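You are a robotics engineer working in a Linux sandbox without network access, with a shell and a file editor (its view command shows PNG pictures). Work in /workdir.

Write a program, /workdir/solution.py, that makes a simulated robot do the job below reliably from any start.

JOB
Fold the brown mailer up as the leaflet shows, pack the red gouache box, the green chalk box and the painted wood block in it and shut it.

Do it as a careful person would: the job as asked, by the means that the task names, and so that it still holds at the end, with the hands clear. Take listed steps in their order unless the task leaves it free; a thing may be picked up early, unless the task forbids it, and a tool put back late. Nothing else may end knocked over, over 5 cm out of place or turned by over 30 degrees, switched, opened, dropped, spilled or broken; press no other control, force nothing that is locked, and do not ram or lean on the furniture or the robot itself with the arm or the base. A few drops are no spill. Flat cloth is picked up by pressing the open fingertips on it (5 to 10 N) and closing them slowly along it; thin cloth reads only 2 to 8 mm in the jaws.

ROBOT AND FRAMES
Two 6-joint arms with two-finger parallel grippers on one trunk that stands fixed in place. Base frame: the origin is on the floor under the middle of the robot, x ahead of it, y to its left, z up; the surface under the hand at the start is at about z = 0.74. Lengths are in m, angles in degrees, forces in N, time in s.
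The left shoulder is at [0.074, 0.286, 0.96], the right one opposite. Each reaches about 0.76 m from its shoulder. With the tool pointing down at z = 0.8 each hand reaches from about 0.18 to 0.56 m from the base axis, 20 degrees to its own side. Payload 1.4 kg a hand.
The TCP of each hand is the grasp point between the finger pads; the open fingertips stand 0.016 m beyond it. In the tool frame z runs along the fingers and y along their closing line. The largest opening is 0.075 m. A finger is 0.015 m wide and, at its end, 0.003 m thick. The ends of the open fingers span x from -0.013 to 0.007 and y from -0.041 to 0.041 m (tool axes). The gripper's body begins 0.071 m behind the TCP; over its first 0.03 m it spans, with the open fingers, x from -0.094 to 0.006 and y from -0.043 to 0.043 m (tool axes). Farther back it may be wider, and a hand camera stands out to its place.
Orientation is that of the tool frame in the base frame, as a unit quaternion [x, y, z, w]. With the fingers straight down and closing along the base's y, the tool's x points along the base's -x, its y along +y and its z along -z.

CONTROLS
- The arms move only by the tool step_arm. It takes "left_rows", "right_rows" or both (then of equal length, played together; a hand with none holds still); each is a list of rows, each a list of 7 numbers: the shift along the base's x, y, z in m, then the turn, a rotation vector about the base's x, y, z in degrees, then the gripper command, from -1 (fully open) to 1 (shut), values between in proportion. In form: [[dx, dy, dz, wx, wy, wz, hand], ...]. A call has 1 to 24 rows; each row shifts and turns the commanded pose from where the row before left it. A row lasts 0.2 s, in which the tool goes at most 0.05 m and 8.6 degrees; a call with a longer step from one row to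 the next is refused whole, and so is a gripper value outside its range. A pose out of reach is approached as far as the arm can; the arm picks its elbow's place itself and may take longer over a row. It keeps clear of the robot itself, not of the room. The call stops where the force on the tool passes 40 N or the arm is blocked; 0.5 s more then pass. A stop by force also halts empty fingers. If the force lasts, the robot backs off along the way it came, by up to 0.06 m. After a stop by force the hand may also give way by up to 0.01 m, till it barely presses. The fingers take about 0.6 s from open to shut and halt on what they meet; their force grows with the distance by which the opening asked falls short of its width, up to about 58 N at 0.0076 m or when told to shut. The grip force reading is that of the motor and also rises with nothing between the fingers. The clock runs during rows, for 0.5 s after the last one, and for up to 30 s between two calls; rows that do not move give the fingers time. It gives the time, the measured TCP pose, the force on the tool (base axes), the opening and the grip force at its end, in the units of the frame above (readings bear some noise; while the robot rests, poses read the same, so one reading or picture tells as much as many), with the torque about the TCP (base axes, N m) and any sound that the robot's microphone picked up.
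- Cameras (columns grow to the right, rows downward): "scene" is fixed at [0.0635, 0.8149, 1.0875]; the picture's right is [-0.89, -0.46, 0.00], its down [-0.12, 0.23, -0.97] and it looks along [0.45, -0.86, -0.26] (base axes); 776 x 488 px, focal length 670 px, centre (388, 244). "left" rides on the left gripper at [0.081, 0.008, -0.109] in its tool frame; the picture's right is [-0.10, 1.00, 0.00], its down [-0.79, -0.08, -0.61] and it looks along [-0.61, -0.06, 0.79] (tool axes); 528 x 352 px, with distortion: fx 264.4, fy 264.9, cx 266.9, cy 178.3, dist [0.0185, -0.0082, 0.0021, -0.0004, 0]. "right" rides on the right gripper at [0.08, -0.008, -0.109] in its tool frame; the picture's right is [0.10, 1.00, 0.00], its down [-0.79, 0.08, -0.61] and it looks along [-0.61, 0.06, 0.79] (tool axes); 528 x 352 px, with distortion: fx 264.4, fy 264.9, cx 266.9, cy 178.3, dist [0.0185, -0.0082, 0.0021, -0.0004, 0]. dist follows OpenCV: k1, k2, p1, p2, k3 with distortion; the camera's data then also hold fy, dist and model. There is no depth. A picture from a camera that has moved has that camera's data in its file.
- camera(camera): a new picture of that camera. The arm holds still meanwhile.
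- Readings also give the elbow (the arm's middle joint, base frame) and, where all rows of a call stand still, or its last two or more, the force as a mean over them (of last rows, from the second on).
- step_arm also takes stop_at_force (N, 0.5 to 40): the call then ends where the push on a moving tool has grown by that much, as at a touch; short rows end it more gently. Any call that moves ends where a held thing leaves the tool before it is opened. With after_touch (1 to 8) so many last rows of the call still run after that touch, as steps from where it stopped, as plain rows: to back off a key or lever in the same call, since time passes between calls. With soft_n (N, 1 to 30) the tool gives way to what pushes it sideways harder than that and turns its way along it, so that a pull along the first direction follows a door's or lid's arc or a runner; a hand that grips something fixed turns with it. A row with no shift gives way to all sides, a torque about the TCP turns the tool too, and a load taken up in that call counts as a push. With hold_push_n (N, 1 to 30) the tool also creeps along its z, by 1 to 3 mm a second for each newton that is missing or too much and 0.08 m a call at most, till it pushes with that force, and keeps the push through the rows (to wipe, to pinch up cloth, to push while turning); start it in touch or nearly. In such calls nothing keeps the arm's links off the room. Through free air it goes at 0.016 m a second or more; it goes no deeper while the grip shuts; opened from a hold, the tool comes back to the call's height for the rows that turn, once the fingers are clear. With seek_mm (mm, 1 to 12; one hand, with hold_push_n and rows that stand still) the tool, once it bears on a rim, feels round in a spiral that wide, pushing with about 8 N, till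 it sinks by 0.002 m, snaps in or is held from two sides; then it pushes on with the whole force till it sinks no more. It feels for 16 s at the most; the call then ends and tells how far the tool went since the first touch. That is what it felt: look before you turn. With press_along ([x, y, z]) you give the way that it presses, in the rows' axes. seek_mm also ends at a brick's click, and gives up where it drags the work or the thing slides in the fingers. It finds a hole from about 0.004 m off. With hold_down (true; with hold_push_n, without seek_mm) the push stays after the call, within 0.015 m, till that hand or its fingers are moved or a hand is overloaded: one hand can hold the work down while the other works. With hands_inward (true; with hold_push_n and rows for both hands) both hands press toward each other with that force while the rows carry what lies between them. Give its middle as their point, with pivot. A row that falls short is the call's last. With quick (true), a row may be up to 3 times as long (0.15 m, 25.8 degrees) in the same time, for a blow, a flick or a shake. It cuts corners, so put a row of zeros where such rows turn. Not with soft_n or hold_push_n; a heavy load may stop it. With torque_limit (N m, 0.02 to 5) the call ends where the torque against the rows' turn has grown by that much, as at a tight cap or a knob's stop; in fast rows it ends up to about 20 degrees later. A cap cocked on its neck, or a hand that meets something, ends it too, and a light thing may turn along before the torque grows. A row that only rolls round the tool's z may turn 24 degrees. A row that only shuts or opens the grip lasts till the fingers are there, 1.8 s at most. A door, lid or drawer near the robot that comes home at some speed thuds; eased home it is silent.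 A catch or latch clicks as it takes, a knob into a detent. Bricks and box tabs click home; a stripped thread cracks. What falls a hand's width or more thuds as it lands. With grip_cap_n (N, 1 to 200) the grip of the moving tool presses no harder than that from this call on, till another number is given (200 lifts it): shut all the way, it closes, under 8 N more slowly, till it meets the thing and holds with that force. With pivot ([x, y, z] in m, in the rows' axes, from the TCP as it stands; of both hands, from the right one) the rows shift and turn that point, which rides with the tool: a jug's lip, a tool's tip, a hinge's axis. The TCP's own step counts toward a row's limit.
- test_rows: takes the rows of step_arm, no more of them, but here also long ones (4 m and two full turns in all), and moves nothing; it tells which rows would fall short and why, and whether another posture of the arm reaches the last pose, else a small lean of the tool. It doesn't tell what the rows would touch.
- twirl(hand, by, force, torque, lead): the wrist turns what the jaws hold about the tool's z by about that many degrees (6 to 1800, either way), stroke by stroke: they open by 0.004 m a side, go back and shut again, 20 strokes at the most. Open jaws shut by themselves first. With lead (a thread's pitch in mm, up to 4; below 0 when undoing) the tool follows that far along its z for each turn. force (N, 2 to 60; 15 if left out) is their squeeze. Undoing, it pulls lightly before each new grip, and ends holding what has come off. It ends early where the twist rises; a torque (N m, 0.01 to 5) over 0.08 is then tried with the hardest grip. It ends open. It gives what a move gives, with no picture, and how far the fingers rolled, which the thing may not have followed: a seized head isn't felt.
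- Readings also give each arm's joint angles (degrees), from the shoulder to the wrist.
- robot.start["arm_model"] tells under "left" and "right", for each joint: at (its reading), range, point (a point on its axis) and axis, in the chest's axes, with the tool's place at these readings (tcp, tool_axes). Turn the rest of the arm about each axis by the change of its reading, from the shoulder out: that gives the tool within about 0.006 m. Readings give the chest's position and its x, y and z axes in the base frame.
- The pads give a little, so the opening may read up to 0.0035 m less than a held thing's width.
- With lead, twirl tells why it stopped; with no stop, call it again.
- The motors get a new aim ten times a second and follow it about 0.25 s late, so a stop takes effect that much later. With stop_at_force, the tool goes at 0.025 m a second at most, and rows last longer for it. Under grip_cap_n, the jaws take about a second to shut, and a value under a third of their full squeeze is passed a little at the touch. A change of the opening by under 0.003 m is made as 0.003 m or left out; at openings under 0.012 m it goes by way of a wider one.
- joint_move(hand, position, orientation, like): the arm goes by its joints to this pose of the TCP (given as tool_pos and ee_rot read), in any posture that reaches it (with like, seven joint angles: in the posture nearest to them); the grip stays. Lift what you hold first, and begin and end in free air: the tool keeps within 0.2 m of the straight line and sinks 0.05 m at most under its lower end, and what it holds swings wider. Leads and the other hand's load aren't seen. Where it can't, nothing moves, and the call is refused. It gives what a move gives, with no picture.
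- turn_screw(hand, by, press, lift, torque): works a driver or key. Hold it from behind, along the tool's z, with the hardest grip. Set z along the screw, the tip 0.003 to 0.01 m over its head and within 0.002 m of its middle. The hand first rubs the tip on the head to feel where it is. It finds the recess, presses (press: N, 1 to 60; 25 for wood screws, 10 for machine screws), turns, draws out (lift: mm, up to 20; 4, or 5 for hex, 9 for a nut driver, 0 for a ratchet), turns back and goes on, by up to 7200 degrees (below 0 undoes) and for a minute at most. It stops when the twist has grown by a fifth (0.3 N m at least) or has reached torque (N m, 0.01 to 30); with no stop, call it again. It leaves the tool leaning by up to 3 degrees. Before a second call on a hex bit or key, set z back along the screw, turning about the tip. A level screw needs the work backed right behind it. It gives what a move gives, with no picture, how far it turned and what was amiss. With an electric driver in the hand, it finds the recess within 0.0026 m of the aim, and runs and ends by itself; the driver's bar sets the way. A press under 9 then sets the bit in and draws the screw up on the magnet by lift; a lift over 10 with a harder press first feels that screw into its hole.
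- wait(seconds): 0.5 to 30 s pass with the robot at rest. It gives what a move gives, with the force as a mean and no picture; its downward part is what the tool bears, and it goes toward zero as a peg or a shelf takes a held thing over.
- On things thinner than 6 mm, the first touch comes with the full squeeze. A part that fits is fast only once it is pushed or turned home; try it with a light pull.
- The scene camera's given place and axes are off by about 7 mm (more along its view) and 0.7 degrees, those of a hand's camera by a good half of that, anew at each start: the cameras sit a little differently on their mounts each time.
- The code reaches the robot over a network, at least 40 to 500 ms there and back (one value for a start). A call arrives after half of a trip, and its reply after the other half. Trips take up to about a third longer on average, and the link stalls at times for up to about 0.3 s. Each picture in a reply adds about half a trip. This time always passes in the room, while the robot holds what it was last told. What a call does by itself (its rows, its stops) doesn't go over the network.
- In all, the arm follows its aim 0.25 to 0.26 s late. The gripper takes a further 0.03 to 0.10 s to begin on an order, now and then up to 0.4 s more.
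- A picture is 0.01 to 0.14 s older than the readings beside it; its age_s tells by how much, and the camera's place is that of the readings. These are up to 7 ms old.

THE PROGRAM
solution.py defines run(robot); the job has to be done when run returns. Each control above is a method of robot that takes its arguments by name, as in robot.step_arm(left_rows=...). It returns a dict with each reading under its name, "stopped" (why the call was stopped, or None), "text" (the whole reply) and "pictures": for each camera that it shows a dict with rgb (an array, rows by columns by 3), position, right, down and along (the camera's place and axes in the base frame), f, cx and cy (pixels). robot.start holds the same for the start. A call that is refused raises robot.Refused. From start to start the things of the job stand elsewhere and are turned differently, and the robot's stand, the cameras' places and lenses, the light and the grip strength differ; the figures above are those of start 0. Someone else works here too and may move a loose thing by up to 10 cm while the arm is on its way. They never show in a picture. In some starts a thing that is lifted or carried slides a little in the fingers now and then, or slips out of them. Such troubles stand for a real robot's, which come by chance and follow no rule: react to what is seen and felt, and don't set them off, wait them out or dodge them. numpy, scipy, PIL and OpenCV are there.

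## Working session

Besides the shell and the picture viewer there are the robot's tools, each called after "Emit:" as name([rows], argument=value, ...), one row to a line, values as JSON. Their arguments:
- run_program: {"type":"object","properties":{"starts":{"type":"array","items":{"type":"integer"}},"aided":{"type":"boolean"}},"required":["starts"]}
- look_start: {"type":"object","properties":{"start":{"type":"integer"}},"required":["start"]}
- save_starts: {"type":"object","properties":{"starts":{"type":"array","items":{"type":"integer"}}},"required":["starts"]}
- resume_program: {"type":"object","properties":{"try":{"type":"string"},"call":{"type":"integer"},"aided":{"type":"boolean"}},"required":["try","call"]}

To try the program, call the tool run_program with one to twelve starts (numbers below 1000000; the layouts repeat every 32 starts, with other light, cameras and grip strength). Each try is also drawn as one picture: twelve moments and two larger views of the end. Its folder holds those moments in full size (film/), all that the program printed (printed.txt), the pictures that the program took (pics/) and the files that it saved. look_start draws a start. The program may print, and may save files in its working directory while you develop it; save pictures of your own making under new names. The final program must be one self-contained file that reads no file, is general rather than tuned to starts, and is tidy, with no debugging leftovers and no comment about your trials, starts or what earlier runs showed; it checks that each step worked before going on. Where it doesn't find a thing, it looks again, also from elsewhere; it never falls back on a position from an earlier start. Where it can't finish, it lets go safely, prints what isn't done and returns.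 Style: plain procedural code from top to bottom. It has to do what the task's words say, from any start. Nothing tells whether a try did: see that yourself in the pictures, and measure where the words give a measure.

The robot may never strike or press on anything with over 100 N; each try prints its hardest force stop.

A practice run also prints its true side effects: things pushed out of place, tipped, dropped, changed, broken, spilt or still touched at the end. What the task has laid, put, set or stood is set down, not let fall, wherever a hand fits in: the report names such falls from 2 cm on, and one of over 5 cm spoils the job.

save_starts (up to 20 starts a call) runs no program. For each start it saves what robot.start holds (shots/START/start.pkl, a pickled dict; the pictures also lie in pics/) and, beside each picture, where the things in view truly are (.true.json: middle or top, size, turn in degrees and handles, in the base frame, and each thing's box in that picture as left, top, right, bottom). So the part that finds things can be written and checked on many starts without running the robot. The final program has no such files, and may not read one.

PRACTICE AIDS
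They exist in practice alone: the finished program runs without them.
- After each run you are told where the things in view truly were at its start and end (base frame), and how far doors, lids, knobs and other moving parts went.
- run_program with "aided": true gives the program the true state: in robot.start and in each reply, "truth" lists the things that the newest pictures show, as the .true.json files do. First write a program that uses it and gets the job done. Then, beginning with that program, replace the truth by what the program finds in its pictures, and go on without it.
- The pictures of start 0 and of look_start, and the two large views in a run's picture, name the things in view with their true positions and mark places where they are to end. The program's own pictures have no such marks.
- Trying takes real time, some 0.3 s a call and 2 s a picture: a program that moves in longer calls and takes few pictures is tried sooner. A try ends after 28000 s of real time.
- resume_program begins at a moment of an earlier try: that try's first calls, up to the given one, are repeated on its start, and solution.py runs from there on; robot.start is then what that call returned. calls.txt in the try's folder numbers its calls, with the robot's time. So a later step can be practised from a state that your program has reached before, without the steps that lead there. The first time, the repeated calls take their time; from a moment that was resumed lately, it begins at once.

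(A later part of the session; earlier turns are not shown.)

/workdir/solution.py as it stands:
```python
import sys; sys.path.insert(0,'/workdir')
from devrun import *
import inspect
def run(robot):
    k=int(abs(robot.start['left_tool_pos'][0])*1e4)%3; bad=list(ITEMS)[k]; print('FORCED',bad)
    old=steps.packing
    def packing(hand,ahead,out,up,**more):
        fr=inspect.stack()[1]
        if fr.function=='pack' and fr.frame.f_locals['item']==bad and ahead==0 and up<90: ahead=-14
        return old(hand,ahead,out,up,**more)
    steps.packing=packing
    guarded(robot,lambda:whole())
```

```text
truly, at the end (base frame, m): brown mailer left wall top middle [0.405, 0.09, 0.811], turned to 84.8 degrees (shut 90.0, open 0.0); brown mailer right wall top middle [0.395, -0.085, 0.81], turned to 92.9 degrees (shut 90.0, open 0.0); brown mailer left front ear middle [0.373, 0.092, 0.775], turned to 89.5 degrees (shut 90.0, open 0.0); brown mailer left outer wall middle [0.405, 0.093, 0.776], turned to 89.6 degrees (shut 90.0, open 0.0); brown mailer right outer wall middle [0.395, -0.089, 0.776], turned to 89.6 degrees (shut 90.0, open 0.0); brown mailer left inner wall middle [0.405, 0.086, 0.777], turned to 94.6 degrees (shut 90.0, open 0.0); brown mailer left lid wing middle [0.406, 0.079, 0.783], turned to 96.5 degrees (shut 90.0, open 0.0); brown mailer right inner wall middle [0.395, -0.081, 0.776], turned to 86.5 degrees (shut 90.0, open 0.0); brown mailer right lid wing middle [0.398, -0.073, 0.783], turned to 98.3 degrees (shut 90.0, open 0.0); brown mailer lid middle [0.401, 0.002, 0.808], turned to 91.5 degrees (shut 90.0, open 0.0); brown mailer front wall middle [0.343, 0.005, 0.776], turned to 89.4 degrees (shut 90.0, open 0.0); brown mailer back wall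 middle [0.456, -0.001, 0.776], turned to 90.9 degrees (shut 90.0, open 0.0); yellow cloth middle [0.627, -0.575, 0.761], its own corners [[0.569, -0.55, 0.741], [0.599, -0.66, 0.741], [0.658, -0.665, 0.741], [0.722, -0.463, 0.741]], 27% lying open; blue t-shirt middle [0.631, 0.588, 0.772], its own corners (two of the hem, then the upper outer ends) [[0.636, 0.509, 0.741], [0.627, 0.581, 0.741], [0.729, 0.637, 0.741], [0.554, 0.533, 0.741]], the middle of its top edge [0.653, 0.672, 0.745], 21% lying open
truly, parts that move: brown mailer left front ear turns from 90 (shut) to 0 (open) degrees: -0 at the start, -3.7 to 168.1 on the way, 89.5 at the end; brown mailer left outer wall turns from 90 (shut) to 0 (open) degrees: -0 at the start, -0 to 93.8 on the way, 89.6 at the end; brown mailer left wall top turns from 90 (shut) to 0 (open) degrees: 0 at the start, -1.5 to 86.2 on the way, 84.8 at the end; brown mailer front wall turns from 90 (shut) to 0 (open) degrees: 0 at the start, 0 to 136.6 on the way, 89.4 at the end; brown mailer left inner wall turns from 90 (shut) to 0 (open) degrees: 0 at the start, 0 to 128.8 on the way, 94.6 at the end; brown mailer left back ear turns from 90 (shut) to 0 (open) degrees: 0 at the start, -13.9 to 172 on the way, 89.6 at the end; brown mailer back wall turns from 90 (shut) to 0 (open) degrees: -0 at the start, -0 to 141.7 on the way, 90.9 at the end; brown mailer right front ear turns from 90 (shut) to 0 (open) degrees: -0 at the start, -3.7 to 169.2 on the way, 89.5 at the end

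start 32: the program ran to its end; ended at 985 s after 454 calls; force stops 0; side effects: none; picture: runs/078_start32/film.png
truly, at the start (base frame, m): brown mailer middle [0.508, -0.066, 0.741], turned 19.0 degrees; red gouache box middle [0.404, -0.341, 0.748], turned 2.0 degrees; brown mailer inside top [0.507, -0.062, 0.743], turned 19.0 degrees; green chalk box middle [0.543, -0.325, 0.748], turned -10.0 degrees; painted wood block middle [0.441, 0.316, 0.748], turned -42.0 degrees; brown mailer left lid wing middle [0.349, 0.07, 0.741], turned to 0.0 degrees (shut 90.0, open 0.0); brown mailer left inner wall middle [0.319, -0.132, 0.741], turned to 0.0 degrees (shut 90.0, open 0.0); brown mailer left wall top middle [0.354, -0.12, 0.741], turned to 0.0 degrees (shut 90.0, open 0.0); brown mailer left front ear middle [0.431, -0.188, 0.741], turned to -0.0 degrees (shut 90.0, open 0.0); brown mailer left back ear middle [0.372, -0.018, 0.741], turned to 0.0 degrees (shut 90.0, open 0.0); brown mailer left outer wall middle [0.389, -0.107, 0.741], turned to -0.0 degrees (shut 90.0, open 0.0); brown mailer lid middle [0.448, 0.104, 0.741], turned to -0.0 degrees (shut 90.0, open 0.0); brown mailer tuck flap middle [0.42, 0.185, 0.741], turned to -0.0 degrees (shut 90.0, open 0.0); brown mailer back wall middle [0.478, 0.02, 0.741], turned to -0.0 degrees (shut 90.0, open 0.0); brown mailer front wall middle [0.538, -0.152, 0.741], turned to 0.0 degrees (shut 90.0, open 0.0); brown mailer right lid wing middle [0.548, 0.139, 0.741], turned to 0.0 degrees (shut 90.0, open 0.0)
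truly, at the end (base frame, m): brown mailer right wall top middle [0.389, -0.093, 0.811], turned to 85.9 degrees (shut 90.0, open 0.0); brown mailer left wall top middle [0.399, 0.082, 0.811], turned to 83.9 degrees (shut 90.0, open 0.0); brown mailer right outer wall middle [0.389, -0.097, 0.776], turned to 89.6 degrees (shut 90.0, open 0.0); brown mailer left front ear middle [0.367, 0.084, 0.775], turned to 89.5 degrees (shut 90.0, open 0.0); brown mailer right inner wall middle [0.389, -0.089, 0.777], turned to 93.4 degrees (shut 90.0, open 0.0); brown mailer left outer wall middle [0.399, 0.085, 0.776], turned to 89.6 degrees (shut 90.0, open 0.0); brown mailer right lid wing middle [0.391, -0.082, 0.783], turned to 98.0 degrees (shut 90.0, open 0.0); brown mailer left inner wall middle [0.399, 0.078, 0.777], turned to 95.4 degrees (shut 90.0, open 0.0); brown mailer left lid wing middle [0.4, 0.07, 0.783], turned to 98.7 degrees (shut 90.0, open 0.0); brown mailer lid middle [0.394, -0.006, 0.808], turned to 91.4 degrees (shut 90.0, open 0.0); brown mailer front wall middle [0.337, -0.002, 0.776], turned to 89.4 degrees (shut 90.0, open 0.0); brown mailer back wall middle [0.45, -0.009, 0.776], turned to 91.0 degrees (shut 90.0, open 0.0)
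truly, parts that move: brown mailer left lid wing turns from 90 (shut) to 0 (open) degrees: 0 at the start, -3 to 172 on the way, 98.7 at the end; brown mailer left inner wall turns from 90 (shut) to 0 (open) degrees: 0 at the start, 0 to 132.3 on the way, 95.4 at the end; brown mailer left wall top turns from 90 (shut) to 0 (open) degrees: 0 at the start, 0 to 84.3 on the way, 83.9 at the end; brown mailer left front ear turns from 90 (shut) to 0 (open) degrees: -0 at the start, -5.3 to 167.5 on the way, 89.5 at the end; brown mailer left back ear turns from 90 (shut) to 0 (open) degrees: 0 at the start, -4.6 to 154.1 on the way, 89.5 at the end; brown mailer left outer wall turns from 90 (shut) to 0 (open) degrees: -0 at the start, -0 to 93.7 on the way, 89.6 at the end; brown mailer lid turns from 90 (shut) to 0 (open) degrees: -0 at the start, -1.3 to 91.4 on the way, 91.4 at the end; brown mailer tuck flap turns from 90 (shut) to 0 (open) degrees: -0 at the start, -11.7 to 127.6 on the way, 88.2 at the end

start 33: the program ran to its end; ended at 1089 s after 494 calls; force stops 1, the hardest at 43 N; side effects: none; picture: runs/078_start33/film.png
truly, at the start (base frame, m): brown mailer middle [0.453, 0.125, 0.741], turned -34.0 degrees; red gouache box middle [0.32, -0.252, 0.748], turned 90.0 degrees; brown mailer inside top [0.455, 0.128, 0.743], turned -34.0 degrees; green chalk box middle [0.551, -0.225, 0.748], turned 44.0 degrees; painted wood block middle [0.412, 0.461, 0.748], turned 126.0 degrees; brown mailer left wall top middle [0.317, 0.215, 0.741], turned to 0.0 degrees (shut 90.0, open 0.0); brown mailer left outer wall middle [0.349, 0.194, 0.741], turned to -0.0 degrees (shut 90.0, open 0.0); brown mailer left inner wall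 middle [0.286, 0.236, 0.741], turned to 0.0 degrees (shut 90.0, open 0.0); brown mailer front wall middle [0.403, 0.049, 0.741], turned to 0.0 degrees (shut 90.0, open 0.0); brown mailer left back ear middle [0.409, 0.262, 0.741], turned to 0.0 degrees (shut 90.0, open 0.0); brown mailer left front ear middle [0.31, 0.112, 0.741], turned to -0.0 degrees (shut 90.0, open 0.0); brown mailer right front ear middle [0.497, -0.012, 0.741], turned to -0.0 degrees (shut 90.0, open 0.0); brown mailer back wall middle [0.504, 0.201, 0.741], turned to -0.0 degrees (shut 90.0, open 0.0); brown mailer left lid wing middle [0.465, 0.333, 0.741], turned to 0.0 degrees (shut 90.0, open 0.0); brown mailer lid middle [0.553, 0.275, 0.741], turned to -0.0 degrees (shut 90.0, open 0.0); brown mailer right outer wall middle [0.558, 0.055, 0.741], turned to -0.0 degrees (shut 90.0, open 0.0)
truly, at the end (base frame, m): brown mailer left wall top middle [0.391, 0.092, 0.811], turned to 84.1 degrees (shut 90.0, open 0.0); brown mailer right wall top middle [0.376, -0.083, 0.81], turned to 93.2 degrees (shut 90.0, open 0.0); brown mailer left front ear middle [0.36, 0.094, 0.775], turned to 89.5 degrees (shut 90.0, open 0.0); brown mailer left outer wall middle [0.392, 0.095, 0.776], turned to 89.6 degrees (shut 90.0, open 0.0); brown mailer left inner wall middle [0.391, 0.088, 0.777], turned to 95.3 degrees (shut 90.0, open 0.0); brown mailer right outer wall middle [0.376, -0.086, 0.776], turned to 89.6 degrees (shut 90.0, open 0.0); brown mailer left lid wing middle [0.392, 0.08, 0.783], turned to 98.4 degrees (shut 90.0, open 0.0); brown mailer right lid wing middle [0.379, -0.071, 0.783], turned to 97.8 degrees (shut 90.0, open 0.0); brown mailer lid middle [0.384, 0.004, 0.808],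 turned to 91.4 degrees (shut 90.0, open 0.0); brown mailer front wall middle [0.327, 0.009, 0.776], turned to 89.4 degrees (shut 90.0, open 0.0); brown mailer back wall middle [0.439, -0.001, 0.776], turned to 91.0 degrees (shut 90.0, open 0.0); yellow cloth middle [0.627, -0.475, 0.761], its own corners [[0.569, -0.45, 0.741], [0.599, -0.56, 0.741], [0.658, -0.565, 0.741], [0.722, -0.362, 0.741]], 27% lying open
truly, parts that move: brown mailer left wall top turns from 90 (shut) to 0 (open) degrees: 0 at the start, 0 to 85.3 on the way, 84.1 at the end; brown mailer left outer wall turns from 90 (shut) to 0 (open) degrees: -0 at the start, -0 to 93.7 on the way, 89.6 at the end; brown mailer left inner wall turns from 90 (shut) to 0 (open) degrees: 0 at the start, 0 to 124.5 on the way, 95.3 at the end; brown mailer front wall turns from 90 (shut) to 0 (open) degrees: 0 at the start, 0 to 136.2 on the way, 89.4 at the end; brown mailer left back ear turns from 90 (shut) to 0 (open) degrees: 0 at the start, -13.4 to 155.8 on the way, 89.5 at the end; brown mailer left front ear turns from 90 (shut) to 0 (open) degrees: -0 at the start, -10.7 to 172 on the way, 89.5 at the end; brown mailer right front ear turns from 90 (shut) to 0 (open) degrees: -0 at the start, -3 to 167.5 on the way, 89.5 at the end; brown mailer back wall turns from 90 (shut) to 0 (open) degrees: -0 at the start, -0 to 141.5 on the way, 91 at the end

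start 34: the program ran to its end; ended at 1497 s after 990 calls; force stops 1, the hardest at 40 N; side effects: none; picture: runs/078_start34/film.png
truly, at the start (base frame, m): brown mailer middle [0.364, -0.041, 0.741], turned -94.0 degrees; red gouache box middle [0.329, -0.324, 0.748], turned 178.0 degrees; brown mailer inside top [0.368, -0.041, 0.743], turned -94.0 degrees; green chalk box middle [0.488, -0.299, 0.748], turned 14.0 degrees; painted wood block middle [0.483, 0.386, 0.748], turned -164.0 degrees; brown mailer left front ear middle [0.282, 0.078, 0.741], turned to -0.0 degrees (shut 90.0, open 0.0); brown mailer front wall middle [0.273, -0.034, 0.741], turned to 0.0 degrees (shut 90.0, open 0.0); brown mailer left outer wall middle [0.373, 0.084, 0.741], turned to -0.0 degrees (shut 90.0, open 0.0); brown mailer left wall top middle [0.375, 0.122, 0.741], turned to 0.0 degrees (shut 90.0, open 0.0); brown mailer left inner wall middle [0.378, 0.159, 0.741], turned to 0.0 degrees (shut 90.0, open 0.0); brown mailer right front ear middle [0.267, -0.147, 0.741], turned to -0.0 degrees (shut 90.0, open 0.0); brown mailer right outer wall middle [0.355, -0.166, 0.741], turned to -0.0 degrees (shut 90.0, open 0.0); brown mailer right wall top middle [0.352, -0.204, 0.741], turned to 0.0 degrees (shut 90.0, open 0.0); brown mailer left back ear middle [0.461, 0.065, 0.741], turned to 0.0 degrees (shut 90.0, open 0.0); brown mailer right inner wall middle [0.35, -0.241, 0.741], turned to 0.0 degrees (shut 90.0, open 0.0); brown mailer back wall middle [0.455, -0.047, 0.741], turned to -0.0 degrees (shut 90.0, open 0.0)
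truly, at the end (base frame, m): brown mailer right wall top middle [0.402, -0.089, 0.811], turned to 83.4 degrees (shut 90.0, open 0.0); brown mailer left wall top middle [0.401, 0.087, 0.811], turned to 85.3 degrees (shut 90.0, open 0.0); brown mailer right front ear middle [0.37, -0.089, 0.775], turned to 89.5 degrees (shut 90.0, open 0.0); brown mailer right outer wall middle [0.402, -0.092, 0.776], turned to 89.6 degrees (shut 90.0, open 0.0); brown mailer left front ear middle [0.369, 0.086, 0.775], turned to 89.5 degrees (shut 90.0, open 0.0); brown mailer left outer wall middle [0.401, 0.09, 0.776], turned to 89.6 degrees (shut 90.0, open 0.0); brown mailer right inner wall middle [0.402, -0.085, 0.777], turned to 95.9 degrees (shut 90.0, open 0.0); brown mailer right lid wing middle [0.403, -0.077, 0.783], turned to 97.4 degrees (shut 90.0, open 0.0); brown mailer left inner wall middle [0.401, 0.083, 0.777], turned to 94.0 degrees (shut 90.0, open 0.0); brown mailer left lid wing middle [0.403, 0.076, 0.783], turned to 96.2 degrees (shut 90.0, open 0.0); brown mailer lid middle [0.402, -0.001, 0.808], turned to 91.5 degrees (shut 90.0, open 0.0); brown mailer front wall middle [0.344, -0.001, 0.776], turned to 89.4 degrees (shut 90.0, open 0.0); brown mailer back wall middle [0.457, -0.001, 0.776], turned to 90.9 degrees (shut 90.0, open 0.0); yellow cloth middle [0.627, -0.525, 0.761], its own corners [[0.569, -0.5, 0.741], [0.599, -0.61, 0.741], [0.658, -0.615, 0.741], [0.722, -0.413, 0.741]], 27% lying open
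truly, parts that move: brown mailer left front ear turns from 90 (shut) to 0 (open) degrees: -0 at the start, -5 to 172 on the way, 89.5 at the end; brown mailer front wall turns from 90 (shut) to 0 (open) degrees: 0 at the start, 0 to 137.4 on the way, 89.4 at the end; brown mailer left outer wall turns from 90 (shut) to 0 (open) degrees: -0 at the start, -0 to 94.2 on the way, 89.6 at the end; brown mailer left wall top turns from 90 (shut) to 0 (open) degrees: 0 at the start, -1.2 to 86.7 on the way, 85.3 at the end; brown mailer left inner wall turns from 90 (shut) to 0 (open) degrees: 0 at the start, 0 to 125 on the way, 94 at the end; brown mailer right front ear turns from 90 (shut) to 0 (open) degrees: -0 at the start, -5 to 172 on the way, 89.5 at the end; brown mailer right outer wall turns from 90 (shut) to 0 (open) degrees: -0 at the start, -0 to 90.4 on the way, 89.6 at the end; brown mailer right wall top turns from 90 (shut) to 0 (open) degrees: 0 at the start, -1.3 to 83.8 on the way, 83.4 at the end

start 35: the program ran to its end; ended at 1125 s after 509 calls; force stops 0; side effects: none; picture: runs/078_start35/film.png
truly, at the start (base frame, m): brown mailer middle [0.425, 0.114, 0.741], turned -86.0 degrees; red gouache box middle [0.364, -0.321, 0.748], turned -19.0 degrees; brown mailer inside top [0.429, 0.114, 0.743], turned -86.0 degrees; green chalk box middle [0.501, -0.307, 0.748], turned -179.0 degrees; painted wood block middle [0.466, 0.424, 0.748], turned 102.0 degrees; brown mailer right front ear middle [0.343, -0.004, 0.741], turned to -0.0 degrees (shut 90.0, open 0.0); brown mailer right inner wall middle [0.438, -0.086, 0.741], turned to 0.0 degrees (shut 90.0, open 0.0); brown mailer right wall top middle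 [0.435, -0.049, 0.741], turned to 0.0 degrees (shut 90.0, open 0.0); brown mailer right outer wall middle [0.433, -0.011, 0.741], turned to -0.0 degrees (shut 90.0, open 0.0); brown mailer left inner wall middle [0.412, 0.314, 0.741], turned to 0.0 degrees (shut 90.0, open 0.0); brown mailer front wall middle [0.334, 0.108, 0.741], turned to 0.0 degrees (shut 90.0, open 0.0); brown mailer right back ear middle [0.522, 0.007, 0.741], turned to 0.0 degrees (shut 90.0, open 0.0); brown mailer left wall top middle [0.414, 0.277, 0.741], turned to 0.0 degrees (shut 90.0, open 0.0); brown mailer left outer wall middle [0.417, 0.239, 0.741], turned to -0.0 degrees (shut 90.0, open 0.0); brown mailer left front ear middle [0.328, 0.221, 0.741], turned to -0.0 degrees (shut 90.0, open 0.0); blue t-shirt middle [0.631, 0.638, 0.772], its own corners (two of the hem, then the upper outer ends) [[0.636, 0.559, 0.741], [0.627, 0.631, 0.741], [0.729, 0.687, 0.741], [0.554, 0.583, 0.741]], the middle of its top edge [0.653, 0.722, 0.745], 21% lying open
truly, at the end (base frame, m): brown mailer left wall top middle [0.405, 0.089, 0.811], turned to 88.2 degrees (shut 90.0, open 0.0); brown mailer right wall top middle [0.39, -0.085, 0.81], turned to 93.2 degrees (shut 90.0, open 0.0); brown mailer left front ear middle [0.374, 0.092, 0.775], turned to 89.5 degrees (shut 90.0, open 0.0); brown mailer left outer wall middle [0.406, 0.093, 0.776], turned to 89.6 degrees (shut 90.0, open 0.0); brown mailer right outer wall middle [0.389, -0.089, 0.776], turned to 89.6 degrees (shut 90.0, open 0.0); brown mailer left inner wall middle [0.405, 0.086, 0.777], turned to 91.2 degrees (shut 90.0, open 0.0); brown mailer left lid wing middle [0.406, 0.077, 0.783], turned to 98.1 degrees (shut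 90.0, open 0.0); brown mailer right lid wing middle [0.392, -0.074, 0.783], turned to 96.9 degrees (shut 90.0, open 0.0); brown mailer lid middle [0.398, 0.002, 0.808], turned to 91.5 degrees (shut 90.0, open 0.0); brown mailer front wall middle [0.341, 0.007, 0.776], turned to 89.4 degrees (shut 90.0, open 0.0); brown mailer tuck flap middle [0.344, 0.007, 0.775], turned to 88.1 degrees (shut 90.0, open 0.0); brown mailer back wall middle [0.453, -0.003, 0.776], turned to 90.9 degrees (shut 90.0, open 0.0); yellow cloth middle [0.627, -0.525, 0.761], its own corners [[0.569, -0.5, 0.741], [0.599, -0.61, 0.741], [0.658, -0.615, 0.741], [0.722, -0.413, 0.741]], 27% lying open
truly, parts that move: brown mailer right front ear turns from 90 (shut) to 0 (open) degrees: -0 at the start, -2.5 to 168.5 on the way, 89.5 at the end; brown mailer right inner wall turns from 90 (shut) to 0 (open) degrees: 0 at the start, 0 to 131.7 on the way, 86.2 at the end; brown mailer right wall top turns from 90 (shut) to 0 (open) degrees: 0 at the start, -0.1 to 94 on the way, 93.2 at the end; brown mailer right outer wall turns from 90 (shut) to 0 (open) degrees: -0 at the start, -0 to 90.4 on the way, 89.6 at the end; brown mailer left inner wall turns from 90 (shut) to 0 (open) degrees: 0 at the start, 0 to 124.3 on the way, 91.2 at the end; brown mailer front wall turns from 90 (shut) to 0 (open) degrees: 0 at the start, 0 to 135.8 on the way, 89.4 at the end; brown mailer right back ear turns from 90 (shut) to 0 (open) degrees: 0 at the start, -5.4 to 150 on the way, 89.5 at the end; brown mailer left wall top turns from 90 (shut) to 0 (open) degrees: 0 at the start, -2.1 to 88.8 on the way, 88.2 at the end

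start 54: the program ran to its end; ended at 1033 s after 525 calls; force stops 0; side effects: none; picture: runs/078_start54/film.png
truly, at the start (base frame, m): brown mailer middle [0.5, 0.079, 0.741], turned -136.0 degrees; red gouache box middle [0.36, -0.296, 0.748], turned 22.0 degrees; brown mailer inside top [0.503, 0.076, 0.743], turned -136.0 degrees; green chalk box middle [0.593, -0.301, 0.748], turned -74.0 degrees; painted wood block middle [0.478, 0.335, 0.748], turned -82.0 degrees; brown mailer right front ear middle [0.357, 0.065, 0.741], turned to -0.0 degrees (shut 90.0, open 0.0); brown mailer front wall middle [0.437, 0.144, 0.741], turned to 0.0 degrees (shut 90.0, open 0.0); brown mailer right outer wall middle [0.41, -0.008, 0.741], turned to -0.0 degrees (shut 90.0, open 0.0); brown mailer right wall top middle [0.382, -0.035, 0.741], turned to 0.0 degrees (shut 90.0, open 0.0); brown mailer right inner wall middle [0.356, -0.06, 0.741], turned to 0.0 degrees (shut 90.0, open 0.0); brown mailer left front ear middle [0.518, 0.222, 0.741], turned to -0.0 degrees (shut 90.0, open 0.0); brown mailer right back ear middle [0.481, -0.064, 0.741], turned to 0.0 degrees (shut 90.0, open 0.0); brown mailer back wall middle [0.563, 0.014, 0.741], turned to -0.0 degrees (shut 90.0, open 0.0); brown mailer left outer wall middle [0.59, 0.166, 0.741], turned to -0.0 degrees (shut 90.0, open 0.0); brown mailer left wall top middle [0.617, 0.193, 0.741], turned to 0.0 degrees (shut 90.0, open 0.0); brown mailer left back ear middle [0.643, 0.093, 0.741], turned to 0.0 degrees (shut 90.0, open 0.0)
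truly, at the end (base frame, m): brown mailer right wall top middle [0.39, -0.09, 0.81], turned to 93.0 degrees (shut 90.0, open 0.0); brown mailer left wall top middle [0.403, 0.085, 0.81], turned to 93.3 degrees (shut 90.0, open 0.0); brown mailer right outer wall middle [0.39, -0.094, 0.776], turned to 89.6 degrees (shut 90.0, open 0.0); brown mailer left front ear middle [0.372, 0.087, 0.775], turned to 89.5 degrees (shut 90.0, open 0.0); brown mailer left outer wall middle [0.404, 0.088, 0.776], turned to 89.6 degrees (shut 90.0, open 0.0); brown mailer right inner wall middle [0.39, -0.086, 0.776], turned to 86.4 degrees (shut 90.0, open 0.0); brown mailer right lid wing middle [0.392, -0.079, 0.783], turned to 97.0 degrees (shut 90.0, open 0.0); brown mailer left inner wall middle [0.403, 0.081, 0.776], turned to 86.1 degrees (shut 90.0, open 0.0); brown mailer left lid wing middle [0.404, 0.073, 0.783], turned to 96.9 degrees (shut 90.0, open 0.0); brown mailer lid middle [0.397, -0.003, 0.808], turned to 91.3 degrees (shut 90.0, open 0.0); brown mailer front wall middle [0.34, 0.002, 0.776], turned to 89.3 degrees (shut 90.0, open 0.0); brown mailer back wall middle [0.452, -0.007, 0.776], turned to 91.1 degrees (shut 90.0, open 0.0)
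truly, parts that move: brown mailer right front ear turns from 90 (shut) to 0 (open) degrees: -0 at the start, -5.1 to 171.2 on the way, 89.5 at the end; brown mailer front wall turns from 90 (shut) to 0 (open) degrees: 0 at the start, 0 to 137.5 on the way, 89.3 at the end; brown mailer right outer wall turns from 90 (shut) to 0 (open) degrees: -0 at the start, -0 to 90.4 on the way, 89.6 at the end; brown mailer right wall top turns from 90 (shut) to 0 (open) degrees: 0 at the start, 0 to 94 on the way, 93 at the end; brown mailer right inner wall turns from 90 (shut) to 0 (open) degrees: 0 at the start, 0 to 132.8 on the way, 86.4 at the end; brown mailer left front ear turns from 90 (shut) to 0 (open) degrees: -0 at the start, -5.1 to 170.5 on the way, 89.5 at the end; brown mailer right back ear turns from 90 (shut) to 0 (open) degrees: 0 at the start, -6.1 to 151.2 on the way, 89.5 at the end; brown mailer back wall turns from 90 (shut) to 0 (open) degrees: -0 at the start, -0 to 138 on the way, 91.1 at the end

start 55: the program ran to its end; ended at 1146 s after 516 calls; force stops 0; side effects: none; picture: runs/078_start55/film.png
truly, at the start (base frame, m): brown mailer middle [0.32, 0.168, 0.741], turned -131.0 degrees; red gouache box middle [0.222, -0.162, 0.748], turned -136.0 degrees; brown mailer inside top [0.323, 0.165, 0.743], turned -131.0 degrees; green chalk box middle [0.351, -0.154, 0.748], turned -6.0 degrees; painted wood block middle [0.287, 0.491, 0.748], turned -59.0 degrees; brown mailer right back ear middle [0.315, 0.024, 0.741], turned to 0.0 degrees (shut 90.0, open 0.0); brown mailer right wall top middle [0.214, 0.044, 0.741], turned to 0.0 degrees (shut 90.0, open 0.0); brown mailer right outer wall middle [0.239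, 0.073, 0.741], turned to -0.0 degrees (shut 90.0, open 0.0); brown mailer right inner wall middle [0.19, 0.016, 0.741], turned to 0.0 degrees (shut 90.0, open 0.0); brown mailer right lid wing middle [0.388, -0.03, 0.741], turned to 0.0 degrees (shut 90.0, open 0.0); brown mailer back wall middle [0.39, 0.108, 0.741], turned to -0.0 degrees (shut 90.0, open 0.0); brown mailer right front ear middle [0.179, 0.141, 0.741], turned to -0.0 degrees (shut 90.0, open 0.0); brown mailer lid middle [0.457, 0.05, 0.741], turned to -0.0 degrees (shut 90.0, open 0.0); brown mailer front wall middle [0.252, 0.227, 0.741], turned to 0.0 degrees (shut 90.0, open 0.0); brown mailer left front ear middle [0.326, 0.312, 0.741], turned to -0.0 degrees (shut 90.0, open 0.0); brown mailer left outer wall middle [0.402, 0.263, 0.741], turned to -0.0 degrees (shut 90.0, open 0.0)
truly, at the end (base frame, m): brown mailer left wall top middle [0.403, 0.096, 0.811], turned to 84.9 degrees (shut 90.0, open 0.0); brown mailer right wall top middle [0.405, -0.079, 0.811], turned to 80.1 degrees (shut 90.0, open 0.0); brown mailer left front ear middle [0.372, 0.096, 0.775], turned to 89.5 degrees (shut 90.0, open 0.0); brown mailer left outer wall middle [0.403, 0.099, 0.776], turned to 89.6 degrees (shut 90.0, open 0.0); brown mailer left inner wall middle [0.403, 0.092, 0.777], turned to 94.5 degrees (shut 90.0, open 0.0); brown mailer left lid wing middle [0.405, 0.084, 0.783], turned to 97.9 degrees (shut 90.0, open 0.0); yellow cloth middle [0.527, -0.43, 0.758], its own corners [[0.472, -0.41, 0.741], [0.504, -0.516, 0.741], [0.564, -0.525, 0.741], [0.618, -0.313, 0.741]], 26% lying open; brown mailer right front ear middle [0.373, -0.079, 0.775], turned to 89.5 degrees (shut 90.0, open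 0.0); brown mailer right outer wall middle [0.405, -0.083, 0.776], turned to 89.7 degrees (shut 90.0, open 0.0); brown mailer right inner wall middle [0.405, -0.076, 0.778], turned to 99.2 degrees (shut 90.0, open 0.0); brown mailer right lid wing middle [0.406, -0.068, 0.783], turned to 97.8 degrees (shut 90.0, open 0.0); brown mailer lid middle [0.404, 0.008, 0.808], turned to 91.3 degrees (shut 90.0, open 0.0); brown mailer front wall middle [0.347, 0.008, 0.776], turned to 89.3 degrees (shut 90.0, open 0.0); brown mailer back wall middle [0.46, 0.009, 0.776], turned to 91.1 degrees (shut 90.0, open 0.0)
truly, parts that move: brown mailer right back ear turns from 90 (shut) to 0 (open) degrees: 0 at the start, -7.6 to 147.9 on the way, 89.5 at the end; brown mailer right wall top turns from 90 (shut) to 0 (open) degrees: 0 at the start, -1.4 to 80.4 on the way, 80.1 at the end; brown mailer right outer wall turns from 90 (shut) to 0 (open) degrees: -0 at the start, -0 to 90.4 on the way, 89.7 at the end; brown mailer right inner wall turns from 90 (shut) to 0 (open) degrees: 0 at the start, 0 to 132.2 on the way, 99.2 at the end; brown mailer right lid wing turns from 90 (shut) to 0 (open) degrees: 0 at the start, -0.1 to 172 on the way, 97.8 at the end; brown mailer back wall turns from 90 (shut) to 0 (open) degrees: -0 at the start, -0 to 138.7 on the way, 91.1 at the end; brown mailer right front ear turns from 90 (shut) to 0 (open) degrees: -0 at the start, -8.8 to 172 on the way, 89.5 at the end; brown mailer lid turns from 90 (shut) to 0 (open) degrees: -0 at the start, -0.9 to 91.3 on the way, 91.3 at the end
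```

```bash
cd /workdir && cp final_070.py solution.py; for d in runs/078_*; do echo "--- $d $(head -1 $d/printed.txt)"; grep -E "from box|regrip|moved|slipped|Trying|WRONG|STOP| down  " $d/printed.txt | grep -v "WRONG tuck" | sed -e 's/  */ /g' | grep -v -E "^[0-9]+ [0-9]+ down .*g(4|5)" | cut -c1-120; done
```

```text
--- runs/078_start26 FORCED painted wood block
228 525 STOP stopped in row 8 (left hand): the held thing left the tool; the comman lI=127 lt=35 lfe=90 box(0,-1,-1)
271 623 STOP stopped in row 9 (right hand): the held thing left the tool; the comma rI=134 rO=90 rt=27 box(-1,0,1)
 red g score 0.96 err [1. 4.1 5. ] from box [ 3. -3. 2.] [(11, 0)]
 green score 1.07 err [0.7 3.1 0. ] from box [ 3. -2. 1.] [(28, 0)]
 paint score 1.08 err [1.4 1.4 1. ] from box [-7. 0. 0.] [(44, 0)]
440 965 STOP stopped in row 12 (right hand): the held thing left the tool; the comm T=104 Lid=71 box(8,-1,0) margin1
443 972 down r e(-4,3,-6) w1 F(-2,3,12) g74 T=88 Lid=92
--- runs/078_start27 FORCED painted wood block
297 648 STOP stopped in row 7 (right hand): the held thing left the tool; the comma rI=137 rO=90 rt=19
 red g score 1.02 err [-3. 4.2 0. ] from box [ 0. -2. 0.] [(11, 0)]
 green score 1.20 err [-1.7 2.7 -1. ] from box [ 5. -3. 1.] [(28, 0)]
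 paint score 1.02 err [-2.4 2.8 -1. ] from box [-12. 2. 1.] [(44, 0)]
392 836 regrip l e(-2,2,-5) w1 F(-1,1,3) g50
393 839 moved l e(-3,1,-3) w1 F(-1,0,2) g50
 paint score 1.04 err [-1.3 2.9 -1. ] from box [2. 2. 1.] [(44, 0)]
479 993 down r e(-5,3,-7) w2 F(-1,1,10) g75 T=88 Lid=91
--- runs/078_start28 FORCED green chalk box
 red g score 0.98 err [2.8 0.8 4. ] from box [ 1. -3. 1.] [(11, 0)]
 green score 1.10 err [ 4.9 0.8 -2. ] from box [-10. -6. 1.] [(28, 0)]
332 808 regrip l e(-7,-1,-8) w1 F(-2,-1,4) g45 box(-4,-3,-1)
333 811 moved l e(-6,1,-6) w1 F(-1,1,4) g45
 green score 1.20 err [2.2 0.9 0. ] from box [ 5. -6. -1.] [(28, 0)]
 paint score 1.07 err [ 3.3 -0.1 0. ] from box [-2. -5. -1.] [(44, 0)]
429 1023 down r e(-5,4,-6) w1 F(-1,1,8) g75 T=88 Lid=91
--- runs/078_start29 FORCED painted wood block
 48 84 STOP stopped in row 6 (left hand): the held thing left the tool; the comman
The painted wood block slipped out of the fingers
284 724 STOP stopped in row 8 (right hand): the held thing left the tool; the comma rI=136 rO=90 rt=21
 red g score 1.02 err [ 0.9 -3.6 -2. ] from box [-3. -3. 0.] [(11, 0)]
 green score 1.06 err [ 1.1 -2.5 -3. ] from box [ 3. -1. 1.] [(28, 0)]
 paint score 1.07 err [ 0.8 -3.3 -2. ] from box [-6. 2. 0.] [(44, 0)]
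434 1083 down r e(-5,3,-6) w1 F(0,1,9) g75 T=88 Lid=91
--- runs/078_start30 FORCED painted wood block
 red g score 1.01 err [ 6.6 -3.2 3. ] from box [ 0. -1. 0.] [(11, 0)]
 green score 1.08 err [ 7.5 -1.2 -3. ] from box [2. 0. 0.] [(28, 0)]
 paint score 1.06 err [ 7.3 -3.1 -3. ] from box [-10. 2. 0.] [(44, 0)]
409 861 STOP stopped in row 2 (right hand): the held thing left the tool; the comma T=110 Lid=49 box(-2,2,-1) margin2
412 869 down r e(-4,2,-6) w2 F(-1,2,10) g75 T=88 Lid=91
--- runs/078_start31 FORCED red gouache box
 red g score 1.03 err [ 2.1 -1.6 -2. ] from box [-7. -3. 0.] [(11, 0)]
306 673 regrip l e(-1,-2,-1) w1 F(-1,-1,8) g45
307 676 moved l e(-2,-1,1) w1 F(-3,2,6) g45
 red g score 1.01 err [ 2.1 -0.1 2. ] from box [ 2. -4. -1.] [(11, 0)]
 green score 1.14 err [0.8 1.3 2. ] from box [ 3. -2. -1.] [(28, 0)]
 paint score 1.05 err [ 0.6 -1.5 2. ] from box [ 0. 0. -1.] [(44, 0)]
439 938 down r e(-7,3,-6) w2 F(-2,3,10) g75 T=88 Lid=91
--- runs/078_start32 FORCED painted wood block
 red g score 0.97 err [ 1.1 2.8 -1. ] from box [3. 1. 1.] [(11, 0)]
 green score 1.05 err [-1.1 5.7 -1. ] from box [2. 7. 1.] [(28, 0)]
 paint score 1.05 err [1.8 3.6 0. ] from box [-13. 5. 0.] [(44, 0)]
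431 945 STOP stopped in row 12 (right hand): the held thing left the tool; the comm T=107 Lid=65 box(15,-2,-1) margin0
434 951 down r e(-7,3,-7) w2 F(-1,2,9) g75 T=88 Lid=91
--- runs/078_start33 FORCED red gouache box
273 627 STOP stopped in row 9 (left hand): the held thing left the tool; the comman lI=124 lt=38 lfe=90
277 635 STOP stopped in row 2 (left hand): the force on the tool passed its limit a
 agree 799/1 outer-1 93/90 inner-1 84/100 err[ 0.1 0.5 -0.6] WRONG inner-1
 red g score 0.98 err [ 1.2 -2.9 0. ] from box [-6. -4. -1.] [(11, 0)]
361 818 regrip l e(-4,0,-3) w1 F(-1,0,6) g45
362 822 moved l e(-1,-1,-1) w1 F(-1,-1,3) g45
 red g score 0.98 err [ 2.3 -0.6 0. ] from box [ 8. -7. 0.] [(11, 0)]
 green score 1.26 err [ 1.1 0.6 -1. ] from box [ 3. -5. 1.] [(28, 0)]
 paint score 1.09 err [ 2.5 -3. 0. ] from box [2. 1. 0.] [(44, 0)]
476 1057 down r e(-7,3,-5) w1 F(-2,2,10) g75 T=88 Lid=91
--- runs/078_start34 FORCED green chalk box
Trying again: the red gouache box could not be picked up
Trying again: the red gouache box could not be picked up
Trying again: the red gouache box could not be picked up
Trying again: the red gouache box could not be picked up
572 805 STOP stopped in row 9 (left hand): the force on the tool passed its limit a rfe=172 lfe=76 F=87 B=59 box(3,-2,2)
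614 899 STOP stopped in row 11 (left hand): the held thing left the tool; the comma lI=125 lt=36 lfe=90
 agree 794/1 outer-1 92/90 inner-1 78/97 err[-2.6 3.9 -0.2] WRONG inner-1
 agree 779/1 outer+1 92/90 inner+1 78/96 err[-2.7 2.6 0.2] WRONG inner+1
Trying again: the red gouache box could not be picked up
Trying again: the red gouache box could not be picked up
 red g score 0.95 err [-3. 3.2 -3. ] from box [ 1. 3. -1.] [(11, 0)]
 green score 1.03 err [-3.2 8.2 -5. ] from box [-11. 4. 0.] [(28, 0)]
866 1270 regrip l e(-4,0,-4) w1 F(-1,1,3) g42
867 1274 moved l e(-5,0,-2) w1 F(0,0,4) g42
 green score 1.16 err [-2.5 6.2 -4. ] from box [ 4. 8. -1.] [(28, 0)]
 paint score 1.04 err [-2.4 3.7 -4. ] from box [ 0. -1. -1.] [(44, 0)]
 agree 1133/1 wing+1 72/98 err[-2. 2.7 -0.2] WRONG wing+1
 agree 1099/1 wing+1 66/98 err[-2. 2.6 -0.5] WRONG wing+1
972 1468 down r e(-7,1,-9) w1 F(-1,2,11) g75 T=88 Lid=92
--- runs/078_start35 FORCED green chalk box
262 605 STOP stopped in row 11 (left hand): the held thing left the tool; the comma lI=124 lt=37 lfe=90
 agree 761/1 outer-1 92/90 inner-1 12/105 err[ 1.5 0.5 -0. ] WRONG inner-1
293 668 STOP out of reach lI=93 lt=87 F=90 B=88
Trying again: a move was cut short: out of reach
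294 669 STOP out of reach lI=91 lt=89 tilt2
 red g score 1.00 err [1. 0.5 1. ] from box [ 4. -4. 1.] [(11, 0)]
 green score 1.08 err [-2. 7.5 -4. ] from box [-8. -5. 0.] [(28, 0)]
394 886 regrip l e(-2,0,-3) w1 F(-1,-1,1) g42 box(-2,3,0)
395 889 moved l e(-3,0,-1) w1 F(-1,0,4) g42
 green score 1.13 err [ 0.2 6.7 -3. ] from box [ 4. 2. -1.] [(28, 0)]
 paint score 1.05 err [ 0.6 1. -3. ] from box [-5. 1. -1.] [(44, 0)]
491 1091 down r e(-7,4,-7) w1 F(-1,2,9) g75 T=88 Lid=91
--- runs/078_start54 FORCED green chalk box
296 600 STOP stopped in row 8 (left hand): the held thing left the tool; the comman lI=133 lt=26 lfe=90
 red g score 1.00 err [-6.6 3. -1. ] from box [-2. -5. 2.] [(11, 0)]
 green score 1.02 err [-8.4 4.9 1. ] from box [-18. 2. -1.] [(28, 0)]
395 802 regrip l e(-6,-1,-6) w2 F(-1,0,4) g45
396 804 STOP stopped in row 5 (left hand): the held thing left the tool; the comman
397 807 moved l e(-2,0,-1) w1 F(-1,0,3) g42
 green score 1.19 err [-6.7 4.6 1. ] from box [ 1. 5. -1.] [(28, 0)]
 paint score 1.02 err [-6.6 3.7 1. ] from box [-2. 0. -1.] [(44, 0)]
502 995 STOP stopped in row 12 (right hand): the held thing left the tool; the comm T=108 Lid=66 box(25,-2,-1) margin-1
505 1002 down r e(-6,4,-9) w2 F(1,0,8) g75 F=89 T=88 Lid=91
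--- runs/078_start55 FORCED painted wood block
268 625 STOP stopped in row 7 (left hand): the held thing left the tool; the comman lI=128 lt=32 lfe=90
 agree 831/1 outer-1 94/90 inner-1 84/103 err[-3.4 -3.2 -1.1] WRONG inner-1
 agree 798/1 outer+1 90/90 inner+1 12/99 err[-4.9 -5.5 -1. ] WRONG inner+1
 agree 801/1 outer+1 90/90 inner+1 12/99 err[-4.2 -5.3 -0.6] WRONG inner+1
 red g score 0.95 err [-5.8 -2.1 4. ] from box [ 2. -6. 2.] [(11, 0)]
 green score 1.13 err [-4.6 -3. -2. ] from box [ 4. -5. 2.] [(28, 0)]
 paint score 1.05 err [-3.2 -3.8 -1. ] from box [-12. 1. 1.] [(44, 0)]
407 932 regrip l e(-1,0,-5) w1 F(1,0,0) g50
408 935 moved l e(-3,0,-3) w1 F(0,-1,4) g50
 paint score 1.04 err [-3.1 -5.7 0. ] from box [0. 0. 0.] [(44, 0)]
490 1097 STOP stopped in row 16 (right hand): the held thing left the tool; the comm T=115 Lid=21 box(0,7,-1)
493 1104 STOP stopped in row 12 (right hand): the held thing left the tool; the comm T=105 Lid=68 box(15,6,1) margin1
496 1111 down r e(-8,3,-9) w3 F(0,1,9) g75 T=88 Lid=91
```

```bash
cd /workdir && grep MARK runs/078_start34/printed.txt | tr '\n' ' '; grep -c . runs/078_start34/calls.txt; awk '{print $2,$3,$4}' runs/078_start34/calls.txt | head -3
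```

```text
MARK survey call 36 real 46 MARK cleared call 420 real 431 MARK turn call 459 real 513 MARK edge call 475 real 591 MARK back call 500 real 704 MARK front call 512 real 740 MARK box call 523 real 769 MARK ears+1 call 553 real 856 MARK ears-1 call 586 real 957 MARK side+1 call 635 real 1119 MARK side-1 call 679 real 1241 MARK red call 844 real 1405 MARK gre call 874 real 1460 MARK pai call 893 real 1490 MARK tuck call 914 real 1541 MARK wing+1 call 931 real 1600 MARK wing-1 call 959 real 1696 MARK shut call 981 real 1749 990
2.2 s step_arm
2.3 s camera
2.4 s camera
```

```bash
cd /workdir && sed -n '/== cleared/,/== turn/p' runs/078_start34/printed.txt | cut -c1-140 | head -40; echo ...; sed -n '/== cleared/,/== turn/p' runs/078_start34/printed.txt | cut -c1-140 | tail -22; echo; sed -n '/== red/,/== gre/p' runs/078_start34/printed.txt | cut -c1-140 | head -24
```

```text
== cleared
         edge 231.0 far 756.0 lid hand -1 box [360.6 -38.4 -94.1] red 0.99 [-6.2  1.3 -0.5] gre 0.97 [-7.9  1.8 -0.7] pai 1.01 [-5.5  4.6 -0
 46  51 lost 0.34
 54  59 lost 0.35
 62  67 lost 0.39
 70  75 lost 0.26
 78  83 lost 0.18
 86  91 lost 0.27
 94  99 lost 0.20
102 107 lost 0.25
Trying again: the red gouache box could not be picked up
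122 131 lost 0.31 margin-4
130 139 lost 0.36
138 147 lost 0.13
146 155 lost 0.29
154 163 lost 0.32
162 171 lost 0.33
170 179 lost 0.46
178 187 lost 0.20
Trying again: the red gouache box could not be picked up
198 211 lost 0.22 margin-4
206 219 lost 0.23
214 227 lost 0.35
222 235 lost 0.17
230 243 lost 0.26
238 251 lost 0.34
246 259 lost 0.30
254 267 lost 0.27
Trying again: the red gouache box could not be picked up
274 291 lost 0.27 margin-4
282 299 lost 0.35
290 307 lost 0.32
298 315 lost 0.24
306 323 lost 0.30
314 331 lost 0.23
322 338 lost 0.48
330 346 lost 0.21
Trying again: the red gouache box could not be picked up
350 370 lost 0.25 margin-4
358 378 lost 0.33
...
306 323 lost 0.30
314 331 lost 0.23
322 338 lost 0.48
330 346 lost 0.21
Trying again: the red gouache box could not be picked up
350 370 lost 0.25 margin-4
358 378 lost 0.33
366 386 lost 0.27
374 394 lost 0.26
382 402 lost 0.32
390 410 lost 0.28
398 418 lost 0.27
406 426 hover  r e(-4,4,-1) w1 F(0,0,2) g75
         red g score 0.51 at [ 319.1 -324.6   -2. ] err [-9.9 -0.6 -0. ] grip [-2.8  9.   0. ]
407 433 grasp  r e(-2,4,-2) w1 F(1,1,7) g45
411 440 parked r e(5,5,1) w2 F(-1,0,0) g75
415 444 hover  r e(-3,3,-3) w0 F(2,0,-1) g75
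         green score 0.65 at [ 481.2 -299.9   14. ] err [-6.8 -0.9 -0. ] grip [14.1 33.   0. ]
416 451 grasp  r e(-5,3,-4) w1 F(-1,2,4) g42
420 458 parked r e(6,7,4) w2 F(1,1,-1) g75
MARK cleared call 420 real 431
== turn

== red
682 1031 look   box(2,-4,0)
         agree 367/1  err[-2.3  3.8  0.2] 
686 1038 lost 0.32
694 1046 lost 0.36
702 1054 lost 0.36
710 1062 lost 0.37
718 1071 lost 0.35
726 1079 lost 0.33
734 1087 lost 0.43
742 1096 lost 0.36
Trying again: the red gouache box could not be picked up
755 1109 look   margin-4
         agree 394/1  err[-2.   3.2  0.2] 
759 1116 lost 0.39
767 1124 lost 0.37
775 1132 lost 0.40
783 1140 lost 0.37
791 1149 lost 0.33
799 1157 lost 0.34
807 1165 lost 0.39
815 1174 lost 0.35
Trying again: the red gouache box could not be picked up
828 1187 look   margin-4
```

```bash
cd /workdir && sed -n '/== side+1/,/== side-1/p' runs/078_start35/printed.txt | cut -c1-150 | tail -32; sed -n 350,410p vision.py
```

```text
241 548 hold   r e(-8,8,-6) w2 F(-4,0,28) g50
242 553 press  l e(-8,13,-4) w3 F(-4,13,13) g61 lI=10
244 561 top    l e(-6,1,-6) w2 F(-2,3,1) g60 lI=66 lt=12 lO=2
252 573 look   lI=31 lt=1 lO=0
         agree 780/1 outer-1 0/0 inner-1 30/31 err[ 1.   0.3 -0. ] 
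253 580 hold   r e(-5,5,-1) w2 F(-2,-2,22) g50 B=76
255 589 in     l e(-9,0,0) w2 F(-1,1,3) g58 lt=8 lI=55 lO=86 lfe=88
256 590 level  l e(-2,-5,8) w3 F(-2,1,0) g62 lt=11 lI=62 lO=92 lfe=99 lbe=98
258 595 drag   r e(3,1,0) w1 F(-2,2,6) g28 lI=66 rfe=100 lO=90 lfe=93 lbe=90 box(0,1,-1)
260 600 stroke r e(7,-1,4) w3 F(-4,2,22) g2 rbe=91 rfe=90 B=86
261 602 rolled l e(-2,-4,2) w2 F(-2,1,2) g48 lI=118 lO=89 box(2,0,-1)
262 605 STOP stopped in row 11 (left hand): the held thing left the tool; the comma lI=124 lt=37 lfe=90
264 609 crest  l e(5,0,6) w2 F(-2,0,19) g8 lO=90 lt=55 |90.4 55.2 124.1|
265 612 crest  l e(-1,-2,-1) w1 F(-6,2,33) g14 lI=119 lt=61 |90.3 60.6 119.0|
266 614 crest  l e(0,-4,0) w2 F(0,-6,24) g17 lI=106 lt=65 |89.4 64.8 105.9|
267 617 crest  l e(-1,-1,-3) w1 F(-8,4,26) g9 lI=113 lt=67 |90.2 67.2 112.8|
268 619 crest  l e(-1,1,-5) w0 F(-7,4,29) g14 |90.4 68.6 111.3|
269 622 crest  l e(0,3,-4) w2 F(-2,2,27) g20 lI=106 |90.3 68.5 106.2|
270 624 crest  l e(2,1,-1) w1 F(7,-5,12) g8 lI=120 lt=60 |90.3 59.8 119.8|
271 627 crest  l e(-2,-4,-6) w1 F(-4,2,27) g13 lI=108 lt=72 |90.3 72.2 107.9|
272 629 crest  l e(0,-4,-1) w1 F(2,-5,23) g18 lt=70 |89.8 69.8 109.0|
273 631 crest  l e(-1,-1,-4) w1 F(-6,5,26) g9 lt=74 |90.4 73.6 106.6|
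274 634 crest  l e(-1,1,-6) w1 F(-5,4,29) g14 lI=104 lt=76 |90.4 76.4 103.8|
275 636 crest  l e(0,2,-4) w1 F(-1,2,24) g21 lI=102 |90.3 77.8 101.5|
276 638 crest  l e(2,1,-2) w1 F(7,-5,9) g8 lI=106 lt=74 |89.8 73.9 106.3| [heard: click, click]
278 645 left   l e(-1,2,-1) w1 F(3,-1,0) g0 r e(-1,6,-7) w3 F(3,-1,-1) g0 rfe=80 rbe=87 box(-13,-5,2)
285 653 regain l e(-2,0,-5) w0 F(2,0,0) g0
286 654 regain r e(-1,1,-4) w1 F(1,-1,1) g0
286 654 look   box(-1,-1,0)
         agree 761/1 outer-1 92/90 inner-1 12/105 err[ 1.5  0.5 -0. ]  WRONG inner-1
MARK side+1 call 286 real 886
== side-1

def table_seen(pictures):
    """Map of the places at which some picture shows the bare table."""
    seen = np.zeros(MAP_SIZE, bool)
    for picture in pictures:
        seen |= sample(np.float32(bare_table(picture)), project(camera_of(picture), map_points())) > 0.9
    return seen


def looks_like(item, picture, in_box):
    warmth, blueness, light = picture['warmth'], picture['blueness'], picture['rgb'].mean(2)
    if item == 'red gouache box':
        return (warmth > 2) & (blueness > -0.5) & (light > 25)
    if item == 'green chalk box':
        return (warmth < (-0.3 if in_box else -0.6)) & (blueness < 0.6) & (blueness > -0.8) & (light > 20)
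    table = np.float32(bare_table(picture))
    table_light = cv2.GaussianBlur(light * table, (0, 0), 15) / (cv2.GaussianBlur(table, (0, 0), 15) + 0.01)
    return (blueness > 0.3) & (blueness < 1.6) & (warmth < 0.9) & (light > np.maximum(0.7 * table_light, 60))


def search_item(item, picture, near, radius, floor=0):
    """Best match of an item's top around a place, if it lies this high above the table: score (1 is usual) and pose."""
    length, width, height, coloured = ITEMS[item]
    grid = lambda half: np.moveaxis(np.indices((2 * half + 1,) * 2) - half, 0, -1) * MAP_CELL
    cells = grid(int(radius / MAP_CELL) + 25) + near[:2]
    pixels = project(camera_of(picture), np.insert(cells, 2, TABLE + floor + height, axis=2))
    alike = np.nan_to_num(sample(np.float32(looks_like(item, picture, floor > 0)), pixels))
    foreign = alike + np.nan_to_num(sample(np.float32(~bare_table(picture)), pixels), nan=1) * (0 if floor else 0.5)
    best = -1, None
    for yaw in range(0, 180, 6):
        outside = (abs(grid(25) @ rot_z(yaw)[:2, :2]) - [length / 2, width / 2]).max(2)
        inside, rim = np.float32((outside < 0) * (1 + (outside > -9))), np.float32((outside > 3) & (outside < 27))
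        scores = cv2.matchTemplate(alike, inside / inside.sum(), cv2.TM_CCORR) - cv2.matchTemplate(foreign, rim / rim.sum(), cv2.TM_CCORR)
        _, score, _, (j, i) = cv2.minMaxLoc(scores / coloured)
        if score > best[0]:
            best = score, np.r_[cells[i + 25, j + 25], yaw]
    return best


def fit_item(item, picture, pose, floor=0):
    """Refines an item's pose on its outline. Also gives the share of the outline that agrees."""
    length, width, height, _ = ITEMS[item]
    corners = np.array([(1, 1, 0), (-1, 1, 0), (-1, -1, 0), (1, -1, 0), (1, 1, 0)]) * [length / 2, width / 2, 0]
    points, directions = along_edges(corners, 4)
    outward = np.cross(directions, [0, 0, 1])
    camera, colour = camera_of(picture), np.log(picture['rgb'] + 30)
    lying = lambda pose, points: points @ rot_z(pose[2]).T + [*pose[:2], TABLE + floor]
    points[:, 2] = height * (((camera[0] - lying(pose, points)) * (outward @ rot_z(pose[2]).T)).sum(1) < 0)
    for reach in (9, 5, 3):
        pixels, normals = across(camera, lying(pose, points), directions @ rot_z(pose[2]).T, outward @ rot_z(pose[2]).T)
        values = np.stack([profiles(colour[..., i], pixels, normals, reach) for i in range(3)], -1)
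        values = values - values[:, -1:]
        values = -np.minimum(np.linalg.norm(values - 0.7 * values.mean(2, keepdims=True), axis=2), 0.4)
        shift, rise = steepest(values, values[:, 12:] > -0.08, reach)
        found = rise > 0.04
        target = (pixels + shift[:, None] * normals)[found], normals[found]
        fit = least_squares(lambda x: np.r_[(x - pose) / 15, misses(camera, lying(x, points[found]), *target)], pose, loss='cauchy', f_scale=reach / 4)
        pose = fit.x
    return pose, (abs(fit.fun[3:]) < 2).sum() / len(points)
```

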